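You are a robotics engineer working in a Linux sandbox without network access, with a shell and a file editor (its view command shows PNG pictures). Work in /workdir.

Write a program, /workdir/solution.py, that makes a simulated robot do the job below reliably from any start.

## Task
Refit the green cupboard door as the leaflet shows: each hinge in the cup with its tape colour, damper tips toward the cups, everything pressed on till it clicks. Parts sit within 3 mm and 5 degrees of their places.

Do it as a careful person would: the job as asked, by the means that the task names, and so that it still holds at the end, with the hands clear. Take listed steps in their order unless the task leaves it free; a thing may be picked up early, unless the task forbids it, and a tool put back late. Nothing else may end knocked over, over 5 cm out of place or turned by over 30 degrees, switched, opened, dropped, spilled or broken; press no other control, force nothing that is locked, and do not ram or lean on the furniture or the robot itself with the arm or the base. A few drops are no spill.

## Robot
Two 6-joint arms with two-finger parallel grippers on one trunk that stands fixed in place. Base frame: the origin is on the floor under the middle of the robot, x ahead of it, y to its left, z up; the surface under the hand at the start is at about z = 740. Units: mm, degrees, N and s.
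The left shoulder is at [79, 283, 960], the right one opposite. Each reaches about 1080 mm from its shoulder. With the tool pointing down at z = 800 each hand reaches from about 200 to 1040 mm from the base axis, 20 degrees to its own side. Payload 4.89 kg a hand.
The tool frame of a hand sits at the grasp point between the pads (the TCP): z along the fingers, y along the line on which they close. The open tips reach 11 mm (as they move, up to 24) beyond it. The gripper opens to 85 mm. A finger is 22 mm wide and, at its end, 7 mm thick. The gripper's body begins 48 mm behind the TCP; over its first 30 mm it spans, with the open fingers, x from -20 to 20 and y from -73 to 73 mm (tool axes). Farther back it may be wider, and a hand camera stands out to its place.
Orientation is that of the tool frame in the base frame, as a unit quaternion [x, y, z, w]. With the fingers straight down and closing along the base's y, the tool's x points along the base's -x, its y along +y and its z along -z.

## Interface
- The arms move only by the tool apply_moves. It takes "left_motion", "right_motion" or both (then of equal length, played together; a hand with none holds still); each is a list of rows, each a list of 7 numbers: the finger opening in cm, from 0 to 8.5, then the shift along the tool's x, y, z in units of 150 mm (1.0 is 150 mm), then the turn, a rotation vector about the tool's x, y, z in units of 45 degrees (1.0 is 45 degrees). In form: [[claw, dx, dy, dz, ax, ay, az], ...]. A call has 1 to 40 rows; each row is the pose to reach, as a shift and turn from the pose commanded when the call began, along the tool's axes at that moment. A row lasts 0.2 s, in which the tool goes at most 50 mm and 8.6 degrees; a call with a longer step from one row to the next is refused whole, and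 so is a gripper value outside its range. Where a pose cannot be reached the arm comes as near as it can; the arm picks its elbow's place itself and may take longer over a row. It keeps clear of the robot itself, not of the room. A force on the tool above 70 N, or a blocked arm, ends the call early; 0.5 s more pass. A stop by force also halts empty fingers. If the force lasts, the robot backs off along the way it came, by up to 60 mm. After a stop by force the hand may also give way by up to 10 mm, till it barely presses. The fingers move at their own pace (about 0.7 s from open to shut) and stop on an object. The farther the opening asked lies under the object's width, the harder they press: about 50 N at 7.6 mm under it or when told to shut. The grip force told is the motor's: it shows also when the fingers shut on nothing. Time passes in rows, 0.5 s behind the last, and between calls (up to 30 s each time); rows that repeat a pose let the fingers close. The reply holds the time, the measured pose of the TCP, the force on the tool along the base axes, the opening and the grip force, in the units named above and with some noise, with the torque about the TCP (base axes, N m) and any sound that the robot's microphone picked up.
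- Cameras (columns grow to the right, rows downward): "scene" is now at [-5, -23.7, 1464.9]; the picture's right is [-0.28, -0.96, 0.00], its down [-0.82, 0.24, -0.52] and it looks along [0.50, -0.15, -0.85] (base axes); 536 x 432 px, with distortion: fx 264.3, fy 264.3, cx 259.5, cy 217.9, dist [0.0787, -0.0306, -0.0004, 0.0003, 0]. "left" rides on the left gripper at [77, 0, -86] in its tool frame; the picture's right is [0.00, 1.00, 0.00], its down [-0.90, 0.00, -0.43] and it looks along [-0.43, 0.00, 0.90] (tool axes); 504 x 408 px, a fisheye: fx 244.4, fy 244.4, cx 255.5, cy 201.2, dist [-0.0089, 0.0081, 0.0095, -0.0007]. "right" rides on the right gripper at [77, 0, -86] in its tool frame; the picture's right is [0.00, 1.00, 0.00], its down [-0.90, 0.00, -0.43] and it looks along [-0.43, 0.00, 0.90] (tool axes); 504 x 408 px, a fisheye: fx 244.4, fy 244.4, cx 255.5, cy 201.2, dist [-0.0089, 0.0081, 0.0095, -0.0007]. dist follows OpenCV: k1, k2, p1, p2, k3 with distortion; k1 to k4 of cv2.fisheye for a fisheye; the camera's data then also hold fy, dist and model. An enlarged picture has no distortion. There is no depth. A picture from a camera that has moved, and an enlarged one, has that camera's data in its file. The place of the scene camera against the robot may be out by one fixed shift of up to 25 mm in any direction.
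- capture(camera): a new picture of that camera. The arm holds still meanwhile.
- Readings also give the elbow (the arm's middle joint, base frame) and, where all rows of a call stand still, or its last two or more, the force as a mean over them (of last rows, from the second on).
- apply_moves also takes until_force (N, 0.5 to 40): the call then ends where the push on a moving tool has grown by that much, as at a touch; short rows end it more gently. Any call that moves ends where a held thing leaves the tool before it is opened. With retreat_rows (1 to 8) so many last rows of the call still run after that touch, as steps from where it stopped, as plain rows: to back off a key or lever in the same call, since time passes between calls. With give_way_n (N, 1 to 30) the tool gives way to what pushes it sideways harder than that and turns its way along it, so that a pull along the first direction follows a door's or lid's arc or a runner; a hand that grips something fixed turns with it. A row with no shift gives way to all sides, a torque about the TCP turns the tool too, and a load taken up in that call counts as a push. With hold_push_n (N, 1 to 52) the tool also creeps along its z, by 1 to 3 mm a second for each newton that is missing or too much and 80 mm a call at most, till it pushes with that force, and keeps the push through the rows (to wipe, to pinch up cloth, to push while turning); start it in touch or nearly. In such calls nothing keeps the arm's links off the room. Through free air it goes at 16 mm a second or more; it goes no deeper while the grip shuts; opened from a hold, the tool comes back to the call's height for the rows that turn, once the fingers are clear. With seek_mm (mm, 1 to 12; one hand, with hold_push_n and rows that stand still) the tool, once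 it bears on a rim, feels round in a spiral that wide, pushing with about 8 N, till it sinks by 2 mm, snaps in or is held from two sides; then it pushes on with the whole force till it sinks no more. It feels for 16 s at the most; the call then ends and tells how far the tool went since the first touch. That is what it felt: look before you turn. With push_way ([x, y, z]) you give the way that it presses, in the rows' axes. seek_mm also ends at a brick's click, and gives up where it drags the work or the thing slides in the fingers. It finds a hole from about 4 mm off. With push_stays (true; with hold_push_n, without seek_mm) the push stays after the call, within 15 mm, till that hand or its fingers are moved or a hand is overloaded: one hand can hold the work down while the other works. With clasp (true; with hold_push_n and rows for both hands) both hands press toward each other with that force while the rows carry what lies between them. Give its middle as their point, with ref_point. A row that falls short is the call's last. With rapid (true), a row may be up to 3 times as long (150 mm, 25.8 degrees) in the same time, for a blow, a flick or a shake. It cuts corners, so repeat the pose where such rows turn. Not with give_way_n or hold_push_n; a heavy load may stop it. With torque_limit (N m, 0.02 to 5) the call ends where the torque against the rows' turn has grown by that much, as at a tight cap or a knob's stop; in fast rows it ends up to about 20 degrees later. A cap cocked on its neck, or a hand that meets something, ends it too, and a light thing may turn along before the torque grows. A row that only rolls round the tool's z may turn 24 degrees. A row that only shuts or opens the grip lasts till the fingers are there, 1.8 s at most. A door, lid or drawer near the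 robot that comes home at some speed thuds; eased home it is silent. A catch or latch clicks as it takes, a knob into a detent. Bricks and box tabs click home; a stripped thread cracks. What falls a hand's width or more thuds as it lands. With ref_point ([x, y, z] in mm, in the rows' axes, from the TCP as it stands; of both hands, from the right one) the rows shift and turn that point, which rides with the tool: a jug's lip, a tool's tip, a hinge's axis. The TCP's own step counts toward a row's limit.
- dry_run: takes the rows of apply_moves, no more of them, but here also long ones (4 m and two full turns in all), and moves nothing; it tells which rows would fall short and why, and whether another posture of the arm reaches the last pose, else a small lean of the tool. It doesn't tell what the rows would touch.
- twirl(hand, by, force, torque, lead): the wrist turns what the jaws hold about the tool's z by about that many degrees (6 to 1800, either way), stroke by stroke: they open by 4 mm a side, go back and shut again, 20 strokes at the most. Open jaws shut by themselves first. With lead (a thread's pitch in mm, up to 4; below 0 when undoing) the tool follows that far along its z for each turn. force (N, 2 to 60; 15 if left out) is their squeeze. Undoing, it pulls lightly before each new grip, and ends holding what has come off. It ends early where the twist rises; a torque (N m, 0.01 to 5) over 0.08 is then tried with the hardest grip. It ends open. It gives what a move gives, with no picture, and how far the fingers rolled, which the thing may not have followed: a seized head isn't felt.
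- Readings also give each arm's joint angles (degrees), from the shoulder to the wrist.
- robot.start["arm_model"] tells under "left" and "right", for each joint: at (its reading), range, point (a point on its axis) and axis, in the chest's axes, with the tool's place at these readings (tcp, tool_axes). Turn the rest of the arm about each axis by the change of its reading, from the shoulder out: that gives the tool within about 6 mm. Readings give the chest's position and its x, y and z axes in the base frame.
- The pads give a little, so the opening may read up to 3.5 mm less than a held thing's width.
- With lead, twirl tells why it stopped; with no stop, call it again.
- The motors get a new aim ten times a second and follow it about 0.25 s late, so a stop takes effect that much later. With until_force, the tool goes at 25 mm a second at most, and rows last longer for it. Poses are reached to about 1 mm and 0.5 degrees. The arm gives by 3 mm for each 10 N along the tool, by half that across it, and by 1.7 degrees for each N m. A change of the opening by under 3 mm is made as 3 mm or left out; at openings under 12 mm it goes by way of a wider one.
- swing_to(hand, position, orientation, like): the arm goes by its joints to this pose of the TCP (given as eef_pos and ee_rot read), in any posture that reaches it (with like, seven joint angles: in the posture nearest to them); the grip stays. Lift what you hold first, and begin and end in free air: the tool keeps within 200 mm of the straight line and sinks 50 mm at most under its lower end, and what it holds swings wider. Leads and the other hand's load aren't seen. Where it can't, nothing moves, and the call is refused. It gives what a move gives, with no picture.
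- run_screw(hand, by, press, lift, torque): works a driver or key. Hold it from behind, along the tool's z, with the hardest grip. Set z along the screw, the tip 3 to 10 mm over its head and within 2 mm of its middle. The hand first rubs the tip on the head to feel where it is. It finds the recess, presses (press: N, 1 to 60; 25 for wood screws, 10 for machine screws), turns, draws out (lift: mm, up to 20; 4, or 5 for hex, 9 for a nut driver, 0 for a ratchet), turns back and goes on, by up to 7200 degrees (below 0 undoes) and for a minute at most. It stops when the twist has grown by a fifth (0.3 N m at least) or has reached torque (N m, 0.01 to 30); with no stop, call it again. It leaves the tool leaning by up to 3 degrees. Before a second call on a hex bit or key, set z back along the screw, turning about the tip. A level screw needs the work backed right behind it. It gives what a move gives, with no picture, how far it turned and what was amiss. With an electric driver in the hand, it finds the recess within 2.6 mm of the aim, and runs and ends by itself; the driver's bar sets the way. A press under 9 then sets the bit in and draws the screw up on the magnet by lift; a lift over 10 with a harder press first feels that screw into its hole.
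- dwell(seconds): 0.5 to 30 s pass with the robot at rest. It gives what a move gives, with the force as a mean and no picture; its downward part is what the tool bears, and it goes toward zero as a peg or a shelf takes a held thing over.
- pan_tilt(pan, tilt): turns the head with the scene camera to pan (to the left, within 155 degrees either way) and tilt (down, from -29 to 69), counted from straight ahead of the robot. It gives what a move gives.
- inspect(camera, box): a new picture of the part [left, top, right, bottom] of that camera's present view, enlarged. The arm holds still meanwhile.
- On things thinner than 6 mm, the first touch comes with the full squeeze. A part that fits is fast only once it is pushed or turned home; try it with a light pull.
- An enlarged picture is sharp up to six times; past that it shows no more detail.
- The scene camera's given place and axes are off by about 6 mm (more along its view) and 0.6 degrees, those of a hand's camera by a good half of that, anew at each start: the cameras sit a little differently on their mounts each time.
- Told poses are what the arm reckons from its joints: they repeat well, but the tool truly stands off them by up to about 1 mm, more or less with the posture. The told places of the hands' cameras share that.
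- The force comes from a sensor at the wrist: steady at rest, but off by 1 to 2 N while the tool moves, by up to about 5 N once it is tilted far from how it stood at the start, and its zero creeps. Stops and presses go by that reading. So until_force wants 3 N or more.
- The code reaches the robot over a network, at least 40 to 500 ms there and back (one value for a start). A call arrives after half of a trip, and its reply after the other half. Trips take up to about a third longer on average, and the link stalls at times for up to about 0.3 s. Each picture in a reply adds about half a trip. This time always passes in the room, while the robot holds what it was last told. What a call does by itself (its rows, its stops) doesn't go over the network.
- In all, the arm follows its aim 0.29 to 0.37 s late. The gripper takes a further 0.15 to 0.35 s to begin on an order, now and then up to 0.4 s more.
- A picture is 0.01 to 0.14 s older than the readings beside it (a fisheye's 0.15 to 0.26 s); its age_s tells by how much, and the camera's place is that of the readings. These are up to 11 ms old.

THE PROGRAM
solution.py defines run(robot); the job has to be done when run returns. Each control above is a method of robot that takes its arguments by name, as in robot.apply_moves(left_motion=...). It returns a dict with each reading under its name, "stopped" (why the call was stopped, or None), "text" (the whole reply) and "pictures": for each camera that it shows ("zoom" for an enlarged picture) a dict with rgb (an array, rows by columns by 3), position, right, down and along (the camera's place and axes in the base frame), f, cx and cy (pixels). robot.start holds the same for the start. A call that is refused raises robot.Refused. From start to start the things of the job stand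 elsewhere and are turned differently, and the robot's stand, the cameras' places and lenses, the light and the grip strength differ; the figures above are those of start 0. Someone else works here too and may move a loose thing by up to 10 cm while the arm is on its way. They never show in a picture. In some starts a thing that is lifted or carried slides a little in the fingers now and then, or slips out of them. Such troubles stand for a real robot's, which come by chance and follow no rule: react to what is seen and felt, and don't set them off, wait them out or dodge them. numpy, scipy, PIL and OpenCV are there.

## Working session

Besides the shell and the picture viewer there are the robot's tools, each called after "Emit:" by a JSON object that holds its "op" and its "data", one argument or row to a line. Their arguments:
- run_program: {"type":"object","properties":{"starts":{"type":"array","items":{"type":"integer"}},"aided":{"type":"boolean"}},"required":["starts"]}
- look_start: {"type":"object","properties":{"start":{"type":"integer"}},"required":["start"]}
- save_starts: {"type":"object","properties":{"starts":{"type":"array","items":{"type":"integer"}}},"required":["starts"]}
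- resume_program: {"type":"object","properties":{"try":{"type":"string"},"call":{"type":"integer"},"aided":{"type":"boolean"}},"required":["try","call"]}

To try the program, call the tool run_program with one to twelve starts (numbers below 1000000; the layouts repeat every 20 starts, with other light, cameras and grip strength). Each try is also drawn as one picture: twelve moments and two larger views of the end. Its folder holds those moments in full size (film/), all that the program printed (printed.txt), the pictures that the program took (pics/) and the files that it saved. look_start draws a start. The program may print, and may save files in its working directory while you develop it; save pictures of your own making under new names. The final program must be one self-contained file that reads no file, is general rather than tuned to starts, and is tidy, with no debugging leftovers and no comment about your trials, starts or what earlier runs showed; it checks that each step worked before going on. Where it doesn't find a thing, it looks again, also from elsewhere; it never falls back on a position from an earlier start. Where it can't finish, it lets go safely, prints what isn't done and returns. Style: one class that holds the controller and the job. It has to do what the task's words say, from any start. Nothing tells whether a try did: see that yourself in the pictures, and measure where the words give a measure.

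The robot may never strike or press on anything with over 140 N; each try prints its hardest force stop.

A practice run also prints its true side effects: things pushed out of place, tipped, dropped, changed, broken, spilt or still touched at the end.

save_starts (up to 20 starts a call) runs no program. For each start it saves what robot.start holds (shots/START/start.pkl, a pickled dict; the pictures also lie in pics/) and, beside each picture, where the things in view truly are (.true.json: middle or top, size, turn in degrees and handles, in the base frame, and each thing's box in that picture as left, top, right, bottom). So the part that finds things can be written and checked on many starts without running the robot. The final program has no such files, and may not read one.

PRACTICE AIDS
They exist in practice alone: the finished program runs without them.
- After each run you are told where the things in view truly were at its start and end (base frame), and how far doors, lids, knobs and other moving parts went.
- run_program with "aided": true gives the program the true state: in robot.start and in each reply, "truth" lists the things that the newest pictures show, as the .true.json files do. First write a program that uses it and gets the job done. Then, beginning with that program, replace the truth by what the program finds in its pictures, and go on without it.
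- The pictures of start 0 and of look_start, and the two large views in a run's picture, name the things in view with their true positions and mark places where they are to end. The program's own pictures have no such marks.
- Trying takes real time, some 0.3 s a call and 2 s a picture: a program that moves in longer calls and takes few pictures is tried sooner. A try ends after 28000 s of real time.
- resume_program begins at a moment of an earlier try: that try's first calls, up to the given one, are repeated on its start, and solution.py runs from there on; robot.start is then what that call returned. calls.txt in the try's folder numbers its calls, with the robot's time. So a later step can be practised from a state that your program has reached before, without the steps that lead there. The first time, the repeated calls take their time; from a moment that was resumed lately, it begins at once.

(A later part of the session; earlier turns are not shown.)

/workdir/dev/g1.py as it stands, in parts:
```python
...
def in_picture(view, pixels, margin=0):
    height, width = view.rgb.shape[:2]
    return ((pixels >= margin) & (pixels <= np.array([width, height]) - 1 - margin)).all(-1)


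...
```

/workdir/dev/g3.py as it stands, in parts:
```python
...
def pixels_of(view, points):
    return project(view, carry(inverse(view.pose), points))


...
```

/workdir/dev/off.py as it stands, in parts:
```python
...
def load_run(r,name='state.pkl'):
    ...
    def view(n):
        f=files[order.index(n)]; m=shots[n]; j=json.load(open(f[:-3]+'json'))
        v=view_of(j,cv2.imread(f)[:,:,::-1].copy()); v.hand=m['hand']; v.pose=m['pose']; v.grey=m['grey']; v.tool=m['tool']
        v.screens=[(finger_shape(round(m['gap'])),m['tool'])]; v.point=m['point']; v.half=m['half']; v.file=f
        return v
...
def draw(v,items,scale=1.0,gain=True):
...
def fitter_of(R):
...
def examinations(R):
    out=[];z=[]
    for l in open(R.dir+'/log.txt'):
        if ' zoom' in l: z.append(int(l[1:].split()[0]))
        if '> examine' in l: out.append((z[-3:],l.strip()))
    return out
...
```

Emit:
{"op": "run_program", "data": {
  "starts": [41,42,45,46,47,48,49,52,57,59],
  "aided": true
}}

```text
start 41: the program ran to its end; ended at 1412 s after 698 calls; force stops 0; side effects: none; picture: runs/023_start41/film.png
truly, at the start (base frame, mm): blue taped hinge middle [538.0, 170.0, 761.0], turned -168.0 degrees; yellow taped hinge middle [472.0, -542.0, 751.0], turned 4.0 degrees; flange cover middle [544.0, 44.0, 745.0], turned 29.0 degrees; flange cover middle [291.0, -393.0, 755.0], turned 54.0 degrees; hinge damper middle [382.0, 82.0, 752.0], turned -111.0 degrees; hinge damper middle [353.0, -524.0, 752.0], turned 109.0 degrees; arm cover middle [312.0, 244.0, 747.0], turned -85.0 degrees; arm cover middle [439.0, -378.0, 757.0], turned -77.0 degrees; door buffer middle [215.0, -62.0, 747.0], turned -41.0 degrees; door buffer middle [408.0,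 -338.0, 747.0], turned -165.0 degrees; leaflet middle [737.0, -139.0, 873.0], turned -79.0 degrees; green cupboard door middle [375.0, -130.0, 761.0], turned -90.0 degrees; fittings board middle [405.0, -415.0, 752.0], turned -90.0 degrees
truly, at the end (base frame, mm): blue taped hinge middle [506.0, -23.0, 776.0], turned -89.0 degrees; yellow taped hinge middle [508.0, -234.0, 776.0], turned -90.0 degrees; flange cover middle [451.0, -24.0, 777.0], turned -90.0 degrees; flange cover middle [452.0, -234.0, 777.0], turned -90.0 degrees; hinge damper middle [490.0, -24.0, 793.0], turned -89.0 degrees; hinge damper middle [491.0, -234.0, 793.0], turned -90.0 degrees; arm cover middle [528.0, -23.0, 788.0], turned -89.0 degrees; arm cover middle [529.0, -234.0, 788.0], turned -90.0 degrees; door buffer middle [286.0, 20.0, 773.0], turned 65.0 degrees; door buffer middle [287.0, -280.0, 773.0], turned -55.0 degrees
The door is refitted.
real 2963 cpu 161

start 42: the program ran to its end; ended at 1106 s after 563 calls; force stops 0; side effects: none; picture: runs/023_start42/film.png
truly, at the start (base frame, mm): blue taped hinge middle [684.0, 188.0, 766.0], turned -149.0 degrees; yellow taped hinge middle [598.0, -392.0, 761.0], turned 129.0 degrees; flange cover middle [480.0, 218.0, 753.0], turned -126.0 degrees; flange cover middle [333.0, -349.0, 745.0], turned 83.0 degrees; hinge damper middle [371.0, 134.0, 752.0], turned 68.0 degrees; hinge damper middle [389.0, -515.0, 752.0], turned 99.0 degrees; arm cover middle [583.0, 216.0, 757.0], turned -82.0 degrees; arm cover middle [362.0, -450.0, 757.0], turned -134.0 degrees; door buffer middle [336.0, -164.0, 747.0], turned 91.0 degrees; door buffer middle [306.0, -241.0, 747.0], turned -136.0 degrees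; green cupboard door middle [475.0, -130.0, 761.0], turned -90.0 degrees; leaflet middle [791.0, -252.0, 873.0], turned -92.0 degrees; fittings board middle [505.0, -415.0, 752.0], turned -90.0 degrees; fittings board middle [566.0, 172.0, 752.0], turned -84.0 degrees
truly, at the end (base frame, mm): blue taped hinge middle [607.0, -26.0, 776.0], turned -90.0 degrees; yellow taped hinge middle [608.0, -235.0, 776.0], turned -90.0 degrees; flange cover middle [552.0, -25.0, 777.0], turned 90.0 degrees; flange cover middle [552.0, -235.0, 777.0], turned 90.0 degrees; hinge damper middle [591.0, -26.0, 793.0], turned -90.0 degrees; hinge damper middle [591.0, -235.0, 793.0], turned -90.0 degrees; arm cover middle [629.0, -26.0, 788.0], turned -90.0 degrees; arm cover middle [629.0, -235.0, 788.0], turned -90.0 degrees; door buffer middle [387.0, 20.0, 773.0], turned 106.0 degrees
The door is refitted.
real 2249 cpu 123

start 45: the program ran to its end; ended at 1233 s after 612 calls; force stops 0; side effects: none; picture: runs/023_start45/film.png
truly, at the start (base frame, mm): blue taped hinge middle [610.0, 310.0, 751.0], turned 93.0 degrees; yellow taped hinge middle [595.0, -409.0, 761.0], turned -81.0 degrees; flange cover middle [444.0, 166.0, 755.0], turned 23.0 degrees; flange cover middle [339.0, -358.0, 751.0], turned 123.0 degrees; hinge damper middle [323.0, 152.0, 752.0], turned -128.0 degrees; hinge damper middle [437.0, -373.0, 762.0], turned 91.0 degrees; arm cover middle [331.0, 275.0, 747.0], turned -104.0 degrees; arm cover middle [703.0, -285.0, 747.0], turned 21.0 degrees; door buffer middle [440.0, 284.0, 747.0], turned 164.0 degrees; door buffer middle [338.0, -10.0, 747.0], turned 41.0 degrees; green cupboard door middle [475.0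, -80.0, 761.0], turned -90.0 degrees; leaflet middle [816.0, 18.0, 873.0], turned -102.0 degrees; fittings board middle [507.0, 196.0, 752.0], turned -88.0 degrees
truly, at the end (base frame, mm): blue taped hinge middle [607.0, 25.0, 776.0], turned -90.0 degrees; yellow taped hinge middle [608.0, -185.0, 776.0], turned -90.0 degrees; flange cover middle [552.0, 25.0, 777.0], turned -90.0 degrees; flange cover middle [552.0, -185.0, 777.0], turned 90.0 degrees; hinge damper middle [590.0, 25.0, 793.0], turned -90.0 degrees; hinge damper middle [591.0, -185.0, 793.0], turned -90.0 degrees; arm cover middle [628.0, 26.0, 788.0], turned 91.0 degrees; arm cover middle [629.0, -184.0, 788.0], turned -90.0 degrees; door buffer middle [387.0, 70.0, 773.0], turned 168.0 degrees; door buffer middle [387.0, -230.0, 773.0], turned -86.0 degrees
Trying again: the left hand did not get there (stopped in row 15 (left hand): the held thing left the tool; the commanded pose is now the measured one).
The door is refitted.
real 2557 cpu 129

start 46: the program ran to its end; ended at 1418 s after 661 calls; force stops 0; side effects: none; picture: runs/023_start46/film.png
truly, at the start (base frame, mm): blue taped hinge middle [535.0, 85.0, 761.0], turned 77.0 degrees; yellow taped hinge middle [674.0, -484.0, 755.0], turned 38.0 degrees; flange cover middle [692.0, -81.0, 745.0], turned -89.0 degrees; flange cover middle [421.0, -514.0, 755.0], turned 138.0 degrees; hinge damper middle [417.0, 83.0, 762.0], turned 58.0 degrees; hinge damper middle [663.0, -360.0, 752.0], turned -100.0 degrees; arm cover middle [314.0, 7.0, 747.0], turned -12.0 degrees; arm cover middle [315.0, -329.0, 747.0], turned -155.0 degrees; door buffer middle [589.0, 197.0, 747.0], turned 38.0 degrees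; door buffer middle [465.0, -399.0, 747.0], turned 143.0 degrees; green cupboard door middle [475.0, -180.0, 761.0], turned -90.0 degrees; leaflet middle [857.0, -132.0, 873.0], turned -91.0 degrees; fittings board middle [515.0, 107.0, 752.0], turned -90.0 degrees; fittings board middle [519.0, -511.0, 752.0], turned -80.0 degrees
truly, at the end (base frame, mm): blue taped hinge middle [608.0, -76.0, 776.0], turned -90.0 degrees; yellow taped hinge middle [609.0, -286.0, 776.0], turned -90.0 degrees; flange cover middle [553.0, -76.0, 777.0], turned 90.0 degrees; flange cover middle [553.0, -286.0, 777.0], turned 90.0 degrees; hinge damper middle [592.0, -76.0, 793.0], turned -91.0 degrees; hinge damper middle [592.0, -286.0, 793.0], turned -90.0 degrees; arm cover middle [629.0, -76.0, 788.0], turned 90.0 degrees; arm cover middle [629.0, -286.0, 788.0], turned 90.0 degrees; door buffer middle [388.0, -31.0, 773.0], turned 115.0 degrees; door buffer middle [388.0, -331.0, 773.0], turned -100.0 degrees
The door is refitted.
real 2669 cpu 145

start 47: the program ran to its end; ended at 1458 s after 725 calls; force stops 0; side effects: none; picture: runs/023_start47/film.png
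truly, at the start (base frame, mm): blue taped hinge middle [585.0, 105.0, 766.0], turned -90.0 degrees; yellow taped hinge middle [426.0, -464.0, 761.0], turned -92.0 degrees; flange cover middle [512.0, 192.0, 745.0], turned -176.0 degrees; flange cover middle [434.0, -615.0, 745.0], turned -179.0 degrees; hinge damper middle [627.0, 190.0, 754.0], turned -171.0 degrees; hinge damper middle [311.0, -281.0, 752.0], turned -153.0 degrees; arm cover middle [670.0, -98.0, 747.0], turned -174.0 degrees; arm cover middle [503.0, -608.0, 747.0], turned -79.0 degrees; door buffer middle [511.0, 21.0, 747.0], turned -145.0 degrees; door buffer middle [649.0, -472.0, 747.0], turned 159.0 degrees; fittings board middle [505.0, 105.0, 752.0], turned -90.0 degrees; green cupboard door middle [475.0, -180.0, 761.0], turned -90.0 degrees; leaflet middle [846.0, -268.0, 873.0], turned -93.0 degrees; fittings board middle [467.0, -448.0, 752.0], turned -88.0 degrees
truly, at the end (base frame, mm): blue taped hinge middle [607.0, -76.0, 776.0], turned -90.0 degrees; yellow taped hinge middle [609.0, -285.0, 776.0], turned -90.0 degrees; flange cover middle [552.0, -76.0, 777.0], turned -90.0 degrees; flange cover middle [553.0, -286.0, 777.0], turned 91.0 degrees; hinge damper middle [591.0, -76.0, 793.0], turned -90.0 degrees; hinge damper middle [591.0, -285.0, 793.0], turned -89.0 degrees; arm cover middle [629.0, -76.0, 788.0], turned -90.0 degrees; arm cover middle [629.0, -285.0, 788.0], turned -90.0 degrees; door buffer middle [387.0, -31.0, 773.0], turned 48.0 degrees; door buffer middle [388.0, -331.0, 773.0], turned -49.0 degrees
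Trying again: the left hand did not get there (stopped in row 7 (left hand): the held thing left the tool; the commanded pose is now the measured one).
Trying again: the damper does not show as it should in the fingers.
The door is refitted.
real 2828 cpu 177

start 48: the program ran to its end; ended at 1413 s after 785 calls; force stops 0; side effects: none; picture: runs/023_start48/film.png
truly, at the start (base frame, mm): blue taped hinge middle [569.0, 63.0, 761.0], turned -100.0 degrees; yellow taped hinge middle [575.0, -607.0, 758.0], turned -170.0 degrees; flange cover middle [668.0, -52.0, 750.0], turned 173.0 degrees; flange cover middle [469.0, -685.0, 745.0], turned -93.0 degrees; hinge damper middle [411.0, 25.0, 762.0], turned 31.0 degrees; hinge damper middle [403.0, -666.0, 752.0], turned -36.0 degrees; arm cover middle [324.0, -215.0, 747.0], turned 171.0 degrees; arm cover middle [359.0, -490.0, 747.0], turned 38.0 degrees; door buffer middle [403.0, 108.0, 747.0], turned 134.0 degrees; door buffer middle [669.0, -359.0, 747.0], turned 90.0 degrees; green cupboard door middle [475.0, -280.0, 761.0], turned -90.0 degrees; fittings board middle [505.0, -565.0, 752.0], turned -90.0 degrees; fittings board middle [517.0, 14.0, 752.0], turned -88.0 degrees; leaflet middle [834.0, -164.0, 873.0], turned -89.0 degrees
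truly, at the end (base frame, mm): blue taped hinge middle [608.0, -175.0, 776.0], turned -90.0 degrees; yellow taped hinge middle [609.0, -385.0, 776.0], turned -90.0 degrees; flange cover middle [553.0, -175.0, 777.0], turned -89.0 degrees; flange cover middle [553.0, -385.0, 777.0], turned 90.0 degrees; hinge damper middle [591.0, -175.0, 793.0], turned -90.0 degrees; hinge damper middle [591.0, -385.0, 793.0], turned -90.0 degrees; arm cover middle [629.0, -175.0, 788.0], turned 90.0 degrees; arm cover middle [629.0, -385.0, 788.0], turned 90.0 degrees; door buffer middle [388.0, -130.0, 773.0], turned 119.0 degrees; door buffer middle [388.0, -430.0, 773.0], turned -23.0 degrees
Trying again: the right hand did not get there (stopped in row 5 (right hand): the held thing left the tool; the commanded pose is now the measured one).
Trying again: the flange cover has slid too far in the fingers.
The door is refitted.
real 2729 cpu 157

start 49: the program ran to its end; ended at 1525 s after 656 calls; force stops 0; side effects: none; picture: runs/023_start49/film.png
truly, at the start (base frame, mm): blue taped hinge middle [555.0, 230.0, 761.0], turned -80.0 degrees; yellow taped hinge middle [594.0, -381.0, 766.0], turned -37.0 degrees; flange cover middle [379.0, 295.0, 745.0], turned -128.0 degrees; flange cover middle [621.0, -215.0, 745.0], turned 55.0 degrees; hinge damper middle [602.0, 152.0, 762.0], turned 174.0 degrees; hinge damper middle [416.0, -506.0, 752.0], turned -109.0 degrees; arm cover middle [483.0, 123.0, 752.0], turned -172.0 degrees; arm cover middle [267.0, -329.0, 747.0], turned -21.0 degrees; door buffer middle [283.0, 156.0, 747.0], turned 141.0 degrees; door buffer middle [285.0, -134.0, 747.0], turned -68.0 degrees; leaflet middle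 [777.0, -59.0, 873.0], turned -91.0 degrees; green cupboard door middle [425.0, -80.0, 761.0], turned -90.0 degrees; fittings board middle [464.0, 188.0, 752.0], turned -86.0 degrees; fittings board middle [494.0, -397.0, 752.0], turned -71.0 degrees
truly, at the end (base frame, mm): blue taped hinge middle [558.0, 26.0, 776.0], turned -90.0 degrees; yellow taped hinge middle [559.0, -184.0, 776.0], turned -90.0 degrees; flange cover middle [503.0, 25.0, 777.0], turned -90.0 degrees; flange cover middle [503.0, -185.0, 777.0], turned 90.0 degrees; hinge damper middle [541.0, 26.0, 793.0], turned -90.0 degrees; hinge damper middle [542.0, -184.0, 793.0], turned -90.0 degrees; arm cover middle [579.0, 26.0, 788.0], turned 90.0 degrees; arm cover middle [579.0, -184.0, 788.0], turned 90.0 degrees; door buffer middle [338.0, 70.0, 773.0], turned 91.0 degrees; door buffer middle [338.0, -230.0, 773.0], turned -78.0 degrees
Trying again: the left hand did not get there (stopped in row 14 (left hand): the held thing left the tool; the commanded pose is now the measured one).
The door is refitted.
real 2798 cpu 137

start 52: the program ran to its end; ended at 1348 s after 599 calls; force stops 0; side effects: none; picture: runs/023_start52/film.png
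truly, at the start (base frame, mm): blue taped hinge middle [589.0, 20.0, 759.0], turned -18.0 degrees; yellow taped hinge middle [609.0, -674.0, 755.0], turned 41.0 degrees; flange cover middle [732.0, 79.0, 745.0], turned -179.0 degrees; flange cover middle [365.0, -603.0, 745.0], turned 115.0 degrees; hinge damper middle [383.0, 70.0, 752.0], turned -13.0 degrees; hinge damper middle [702.0, -468.0, 752.0], turned -167.0 degrees; arm cover middle [380.0, -78.0, 747.0], turned -27.0 degrees; arm cover middle [439.0, -556.0, 753.0], turned 90.0 degrees; door buffer middle [388.0, -134.0, 747.0], turned 50.0 degrees; door buffer middle [430.0, -677.0, 747.0], turned 103.0 degrees; green cupboard door middle [525.0, -280.0, 761.0], turned -90.0 degrees; fittings board middle [573.0, -7.0, 752.0], turned -91.0 degrees; leaflet middle [904.0, -399.0, 873.0], turned -85.0 degrees; fittings board middle [597.0, -590.0, 752.0], turned -90.0 degrees
truly, at the end (base frame, mm): blue taped hinge middle [658.0, -174.0, 776.0], turned -90.0 degrees; yellow taped hinge middle [659.0, -384.0, 776.0], turned -90.0 degrees; flange cover middle [603.0, -174.0, 777.0], turned -90.0 degrees; flange cover middle [603.0, -384.0, 777.0], turned 90.0 degrees; hinge damper middle [642.0, -174.0, 793.0], turned -90.0 degrees; hinge damper middle [642.0, -384.0, 793.0], turned -90.0 degrees; arm cover middle [680.0, -174.0, 788.0], turned -90.0 degrees; arm cover middle [680.0, -384.0, 788.0], turned 90.0 degrees; door buffer middle [438.0, -129.0, 773.0], turned 104.0 degrees
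The door is refitted.
real 2538 cpu 138

start 57: the program ran to its end; ended at 1217 s after 604 calls; force stops 0; side effects: none; picture: runs/023_start57/film.png
truly, at the start (base frame, mm): blue taped hinge middle [625.0, 94.0, 766.0], turned -68.0 degrees; yellow taped hinge middle [489.0, -602.0, 751.0], turned -3.0 degrees; flange cover middle [674.0, -16.0, 745.0], turned -57.0 degrees; flange cover middle [326.0, -234.0, 745.0], turned 79.0 degrees; hinge damper middle [315.0, 160.0, 752.0], turned -116.0 degrees; hinge damper middle [398.0, -626.0, 752.0], turned -164.0 degrees; arm cover middle [441.0, 204.0, 747.0], turned 136.0 degrees; arm cover middle [519.0, -396.0, 752.0], turned -174.0 degrees; door buffer middle [423.0, 26.0, 747.0], turned 5.0 degrees; door buffer middle [710.0, -523.0, 747.0], turned 34.0 degrees; green cupboard door middle [475.0, -180.0, 761.0], turned -90.0 degrees; leaflet middle [851.0, -114.0, 873.0], turned -88.0 degrees; fittings board middle [505.0, 105.0, 752.0], turned -90.0 degrees
truly, at the end (base frame, mm): blue taped hinge middle [608.0, -75.0, 776.0], turned -90.0 degrees; yellow taped hinge middle [609.0, -285.0, 776.0], turned -90.0 degrees; flange cover middle [553.0, -75.0, 777.0], turned -90.0 degrees; flange cover middle [553.0, -285.0, 777.0], turned -90.0 degrees; hinge damper middle [592.0, -75.0, 793.0], turned -90.0 degrees; hinge damper middle [592.0, -285.0, 793.0], turned -89.0 degrees; arm cover middle [629.0, -75.0, 788.0], turned -90.0 degrees; arm cover middle [629.0, -285.0, 788.0], turned -89.0 degrees; door buffer middle [388.0, -30.0, 773.0], turned 70.0 degrees; door buffer middle [388.0, -330.0, 773.0], turned -106.0 degrees
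The door is refitted.
real 2547 cpu 144

start 59: the program ran to its end; ended at 1103 s after 585 calls; force stops 0; side effects: none; picture: runs/023_start59/film.png
truly, at the start (base frame, mm): blue taped hinge middle [686.0, -19.0, 766.0], turned 72.0 degrees; yellow taped hinge middle [748.0, -581.0, 766.0], turned -18.0 degrees; flange cover middle [508.0, -33.0, 755.0], turned -147.0 degrees; flange cover middle [659.0, -641.0, 751.0], turned 85.0 degrees; hinge damper middle [522.0, 94.0, 752.0], turned 58.0 degrees; hinge damper middle [452.0, -497.0, 752.0], turned 83.0 degrees; arm cover middle [418.0, -51.0, 752.0], turned -86.0 degrees; arm cover middle [506.0, -640.0, 747.0], turned 31.0 degrees; door buffer middle [439.0, -309.0, 747.0], turned -64.0 degrees; door buffer middle [430.0, -538.0, 747.0], turned -151.0 degrees; fittings board middle [578.0, -7.0, 752.0], turned -90.0 degrees; green cupboard door middle [575.0, -280.0, 761.0], turned -90.0 degrees; fittings board middle [631.0, -557.0, 752.0], turned -91.0 degrees; leaflet middle [899.0, -141.0, 873.0], turned -91.0 degrees
truly, at the end (base frame, mm): blue taped hinge middle [706.0, -174.0, 776.0], turned -90.0 degrees; yellow taped hinge middle [707.0, -384.0, 776.0], turned -90.0 degrees; flange cover middle [651.0, -174.0, 777.0], turned 90.0 degrees; flange cover middle [651.0, -384.0, 777.0], turned -89.0 degrees; hinge damper middle [690.0, -174.0, 793.0], turned -90.0 degrees; hinge damper middle [690.0, -384.0, 793.0], turned -90.0 degrees; arm cover middle [728.0, -174.0, 788.0], turned -89.0 degrees; arm cover middle [728.0, -384.0, 788.0], turned 90.0 degrees; door buffer middle [486.0, -129.0, 773.0], turned 116.0 degrees
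The door is refitted.
real 2408 cpu 121
```

```bash
cd /workdir && dev/sum 023 && for s in 42 52 59; do grep '^  >' runs/023_start$s/log.txt | grep 'offset\|plan buffer\|tips push' | tail -10 | cut -c1-130 | grep 'offset\|plan'; done; dev/o <<'EOF'
ims=[]
for s in (42,52,59):
    R=load_run(f'023_start{s}')
    ns=sorted(R.shots)
    # last close-up of each buffer
    pts=[(n,R.shots[n]['point']) for n in ns]
    last=pts[-1][1]
    other=[n for n,p in pts if np.linalg.norm(p-last)>250 and abs(p[0]-last[0])<6 and abs(p[2]-last[2])<3][-1]
    ims.append(np.vstack([cv2.resize(draw(R.view(n),[]),(330,330)) for n in (other,ns[-1])]))
cv2.imwrite('/tmp/a.png',np.hstack(ims))
EOF
```

```text
023_start41 dry 0 seek 1 searches 1 staged ['damper 1', 'damper 1', 'buffer -1', 'buffer 1'] aside ['flange cover up0'] maxcost 9.0
023_start42 dry 0 seek 0 searches 1 staged [] aside [] maxcost 2.07
023_start45 dry 0 seek 0 searches 1 staged [] aside [] maxcost 2.1
      TROUBLE the left hand did not get there (stopped in row 15 (left hand): the held thing left the tool; the comm
023_start46 dry 0 seek 0 searches 2 staged [] aside ['damper up0', 'flange cover up0'] maxcost 2.2
023_start47 dry 0 seek 1 searches 1 staged ['damper 1', 'damper 1', 'buffer -1'] aside ['arm cover up0'] maxcost 3.68
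      TROUBLE the left hand did not get there (stopped in row 7 (left hand): the held thing left the tool; the comma
      TROUBLE the damper does not show as it should in the fingers [1844s]
023_start48 dry 0 seek 0 searches 3 staged [] aside ['buffer up90'] maxcost 2.09
      TROUBLE the right hand did not get there (stopped in row 5 (right hand): the held thing left the tool; the com
      TROUBLE the flange cover has slid too far in the fingers [1704s]
023_start49 dry 0 seek 0 searches 1 staged ['damper -1', 'damper -1'] aside ['flange cover up0'] maxcost 8.94
      TROUBLE the left hand did not get there (stopped in row 14 (left hand): the held thing left the tool; the comm
023_start52 dry 0 seek 1 searches 1 staged ['buffer 1'] aside ['damper up0'] maxcost 5.42
023_start57 dry 0 seek 0 searches 1 staged ['buffer 1'] aside ['flange cover up0'] maxcost 2.84
023_start59 dry 0 seek 1 searches 1 staged [] aside [] maxcost 2.04
  > plan buffer -1 True up10 cost 2.07 r w14 open26 tilt 8/72 tip [-4.   0.  11.8] [1945s]
  > offset 0.83 [-0.16 -0.08  1.5 ] [ 0.1  -0.37 -0.15] [2025s]
  > offset 0.86 [-0.2  -0.02  0.07] [ 0.12  0.04 -3.78] [2081s]
  > plan buffer 1 True up5 cost 1.44 r w14 open26 tilt 3/81 tip [-5.4  0.  11.9] [2087s]
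  > offset 0.87 [ 0.43 -0.8   0.67] [-0.33 -0.18  0.12] [2166s]
  > offset 0.85 [-0.13  0.03  0.07] [-0.31 -0.11 -0.36] [2240s]
  > offset 0.84 [ 0.37 -0.13  1.32] [ 0.28 -0.56 -0.09] [2178s]
  > offset 0.83 [-0.1  -0.2   0.14] [-0.21 -0.07  2.32] [2240s]
  > plan buffer 1 False up90 cost 5.42 r w14 open18 tilt 0/0 tip [-5.9 -0.  16.5] [2260s]
  > plan buffer 1 True up10 cost 1.67 r w14 open26 tilt 0/80 tip [-5.1  0.  12.3] [2368s]
  > offset 0.86 [ 0.31 -0.13  0.93] [-0.55 -0.35  0.2 ] [2455s]
  > offset 0.82 [-0.01  0.06  0.18] [ 0.1  -0.49 -0.12] [2527s]
  > plan buffer -1 True up10 cost 1.55 r w14 open26 tilt 0/80 tip [-5.1  0.  12.3] [2043s]
  > offset 0.79 [0.03 0.18 1.49] [ 0.24 -0.46 -0.06] [2120s]
  > offset 0.77 [-0.04 -0.13  0.15] [ 0.02 -0.14  6.51] [2180s]
  > plan buffer 1 True up10 cost 2.04 r w14 open26 tilt 8/72 tip [-4.   0.  11.8] [2187s]
  > offset 0.58 [-0.7   1.4   2.97] [-0.65 -0.3  -3.05] [2339s]
  > offset 0.79 [-0.    0.19  0.22] [ 0.37 -0.42  0.26] [2396s]
```

View /tmp/a.png

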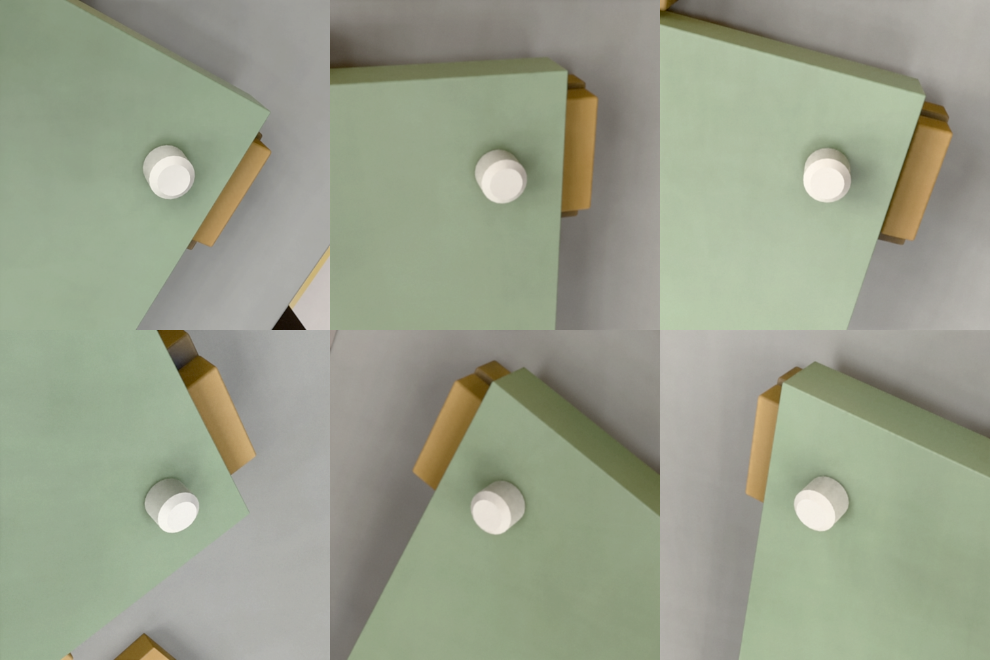

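```bash
cd /workdir && for s in 46 48; do echo == $s; grep '^  >' runs/023_start$s/log.txt | grep 'examine\|outline 0... \[-18\|plan\|TROUBLE\|aside' | cut -c5-135 | awk '/outline/{n++} {print}' | grep -v 'True' | head -42; done; for s in 41 47 52 59; do grep '^  >' runs/023_start$s/log.txt | grep -B5 -A3 seek | grep -v 'door\|confirm' | cut -c5-120; echo; done
```

```text
== 46
outline 0.59 [-186.  410.  -31.] 0.00 [315s]
examine left [314.32   7.47 746.26] (arm cover 0.84 46.22 [315.18   6.69 746.42] 0.00) [435s]
examine left [416.99  83.5  761.8 ] None [473s]
examine left [535.47  86.65 762.45] (hinge 0.68 119.35 [535.85  85.78 760.85] 9.58) [509s]
examine left [589.43 197.54 748.29] (buffer 0.66 23.87 [590.31 197.29 746.8 ] 89.79) [542s]
examine left [691.7  -81.63 747.46] (flange cover 0.74 45.23 [693.44 -80.29 744.61] 0.00) [578s]
examine right [ 315.19 -328.38  746.93] (arm cover 0.86 48.17 [ 315.77 -328.54  746.86] 0.00) [634s]
examine right [ 421.41 -513.45  754.83] (flange cover 0.77 52.16 [ 422.36 -513.43  754.9 ] 0.00) [669s]
examine right [ 465.21 -398.36  747.67] (buffer 0.64 22.96 [ 465.79 -398.98  747.21] 89.95) [705s]
examine right [ 663.75 -359.12  752.37] (damper 0.84 66.63 [ 664.35 -359.27  751.86] 0.00) [738s]
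examine right [ 674.8  -483.76  755.38] (hinge 0.61 88.16 [ 675.46 -483.86  753.68] 3.05) [773s]
examine right [ 789.86 -535.38  751.56] None [806s]
aside damper up0 cost 0.00 r w25 open37 tilt 0/0 tip [-0.   0.   4.5] [806s]
examine right [ 450.56 -179.84  782.56] (damper 0.79 60.93 [ 450.47 -180.5   782.72] 0.00) [911s]
aside flange cover up0 cost 0.04 r w23 open35 tilt 0/0 tip [0. 0. 3.] [1078s]
examine right [ 450.94 -104.55  777.48] (flange cover 0.74 46.48 [ 450.01 -105.34  775.8 ] 0.00) [1157s]
outline 0.59 [-186.  410.  -31.] 0.00 [1771s]
examine left [430.24 122.28 761.43] (damper 0.86 64.16 [430.87 121.72 761.94] 0.00) [1815s]
== 48
outline 0.44 [-186.  410.  -31.] 0.00 [294s]
examine left [403.3  107.81 747.33] (buffer 0.73 27.60 [402.98 108.16 747.24] 90.22) [392s]
examine left [411.69  24.82 762.13] (damper 0.82 61.67 [411.88  24.79 762.33] 0.00) [427s]
examine left [569.83  63.   758.88] (hinge 0.64 102.14 [569.97  63.28 761.63] 9.42) [459s]
examine left [ 587.86 -197.71  751.3 ] None [489s]
examine right [ 324.8  -215.18  747.27] (arm cover 0.80 40.75 [ 325.07 -214.61  746.73] 0.00) [534s]
examine right [ 359.71 -489.86  746.51] (arm cover 0.82 43.52 [ 359.65 -489.97  746.69] 0.00) [567s]
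examine right [ 405.33 -658.99  751.24] (damper 0.77 55.95 [ 403.68 -665.64  751.84] 0.00) [597s]
examine right [ 468.77 -684.21  749.75] (flange cover 0.72 43.72 [ 469.08 -686.    745.07] 0.00) [626s]
examine right [ 575.38 -606.66  758.74] (hinge 0.65 104.58 [ 575.29 -606.79  758.06] 14.89) [656s]
examine right [ 669.83 -358.95  745.94] (buffer 0.76 32.66 [ 669.35 -359.04  746.73] 90.04) [691s]
examine right [ 789.67 -631.71  751.76] None [719s]
aside buffer up90 cost 0.12 r w18 open30 tilt 0/0 tip [-4.2  0.   1.8] [722s]
examine right [ 451.31 -278.1   777.97] (buffer 0.75 31.35 [ 451.   -276.    778.35] 91.15) [810s]
TROUBLE the right hand did not get there (stopped in row 5 (right hand): the held thing left the tool; the commanded pose is now th
examine right [ 587.08 -547.84  761.73] (hinge 0.61 84.18 [ 586.46 -595.69  758.55] 15.33) [882s]
outline 0.48 [-186.  410.  -31.] 0.00 [1387s]
examine right [ 587.45 -234.45  751.26] None [1428s]
examine right [ 789.67 -631.71  751.76] None [1447s]
examine right [637.67 -43.71 751.76] (flange cover 0.49 12.81 [666.41 -52.99 752.45] 150.57) [1468s]
examine right [701.67 -47.71 751.76] None [1489s]
examine right [ 601.67 -403.71  751.76] None [1511s]
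outline 0.43 [-186.  410.  -31.] 0.00 [1582s]
examine right [ 789.67 -635.71  751.76] None [1622s]
examine right [637.67 -51.71 751.76] (flange cover 0.59 20.07 [668.15 -50.05 747.92] 11.93) [1653s]
TROUBLE the flange cover has slid too far in the fingers [1704s]
examine right [ 552.85 -174.31  778.51] (flange cover 0.68 38.59 [ 552.14 -173.26  777.76] 0.41) [1751s]
held 0.73 [ 0.8   0.31 -0.18 -0.01  0.24 -0.08] [1181s]
over [-0.36  0.23 12.89] [1193s]
touch [-0.36  0.19  8.59] 1 [1200s]
seek [-0.24  1.13 -0.18] 1 [1277s]
offset 0.71 [-0.49  0.18  1.48] [-0.04  1.27  1.4 ] [1298s]

held 0.87 [-1.05  0.42  0.62 -0.    0.7  -0.  ] [2668s]
over [-0.28 -0.6   9.34] [2687s]
touch [ 0.55 -0.34  6.87] 9 [2692s]
seek [-0.23 -0.18  1.92] 9 [2707s]
offset 0.83 [-0.69 -0.71  0.67] [-0.59  0.25  0.2 ] [2725s]

held 0.80 [-0.47 -0.93  0.79  0.02  3.2  -0.03] [1408s]
over [-0.02 -0.11 13.74] [1420s]
touch [ 0.08 -0.11  9.94] 3 [1425s]
seek [-1.12 -1.24  3.25] 3 [1437s]
offset 0.75 [-0.47  0.18  1.93] [-0.28  0.02 -0.17] [1448s]

held 0.85 [ 0.54 -0.28 -0.63  0.    0.35  0.  ] [2247s]
over [-0.08 -0.87  8.72] [2260s]
touch [-0.02 -0.75  6.68] 9 [2264s]
seek [-2.81  1.71  0.09] 9 [2318s]
offset 0.58 [-0.7   1.4   2.97] [-0.65 -0.3  -3.05] [2339s]
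```

```bash
cd /workdir && grep '^  >' runs/023_start48/log.txt | grep 'hint' | grep -v None | cut -c5-120 | head -30; dev/o <<'EOF'
R=load_run('023_start48')
e=fitter_of(R)
ex=[x for x in examinations(R) if '637.67' in x[1]]
ims=[]
for zs,l in ex:
    views=[R.view(n) for n in zs]
    ims.append(np.hstack([cv2.resize(draw(v,[],1.0),(420,420)) for v in views]))
# survey views showing the spot
P=np.array([668,-52,750.]); row=[]
for n in sorted(R.shots)[:34]:
    if R.shots[n]['half']==152:
        v=R.view(n); q=pixels_of(v,P)
        if in_picture(v,q,10):
            im=draw(v,[]); im=cv2.copyMakeBorder(im,100,100,100,100,cv2.BORDER_CONSTANT); x,y=int(q[0])+100,int(q[1])+100
            row.append(cv2.resize(im[y-80:y+80,x-80:x+80],(315,315),interpolation=cv2.INTER_CUBIC))
row=(row+[np.zeros((315,315,3),np.uint8)]*4)[:4]
cv2.imwrite('/tmp/a.png',np.vstack(ims+[np.hstack(row)]))
EOF
```

```text
hint [ 573.67 -571.71  751.76] (hinge 0.57 52.17) [297s]
hint [533.67  76.29 751.76] (hinge 0.49 42.40) [298s]
hint [ 397.67 -679.71  751.76] (arm cover 0.47 9.28) [299s]
hint [ 669.67 -359.71  751.76] (buffer 0.53 12.89) [300s]
hint [405.67 104.29 751.76] (buffer 0.49 9.56) [301s]
hint [ 329.67 -227.71  751.76] (arm cover 0.65 27.74) [303s]
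hint [421.67  20.29 751.76] (damper 0.48 12.60) [305s]
hint [ 357.67 -475.71  751.76] (arm cover 0.62 24.15) [307s]
hint [637.67 -55.71 751.76] (flange cover 0.41 3.98) [309s]
hint [ 465.67 -651.71  751.76] (flange cover 0.57 27.44) [310s]
hint [ 589.67 -167.71  751.76] (flange cover 0.45 7.26) [312s]
hint [ 589.67 -343.71  751.76] (flange cover 0.42 2.03) [325s]
hint [ 597.67 -191.71  751.76] (flange cover 0.45 7.01) [1390s]
hint [ 593.67 -331.71  751.76] (flange cover 0.40 1.96) [1390s]
```

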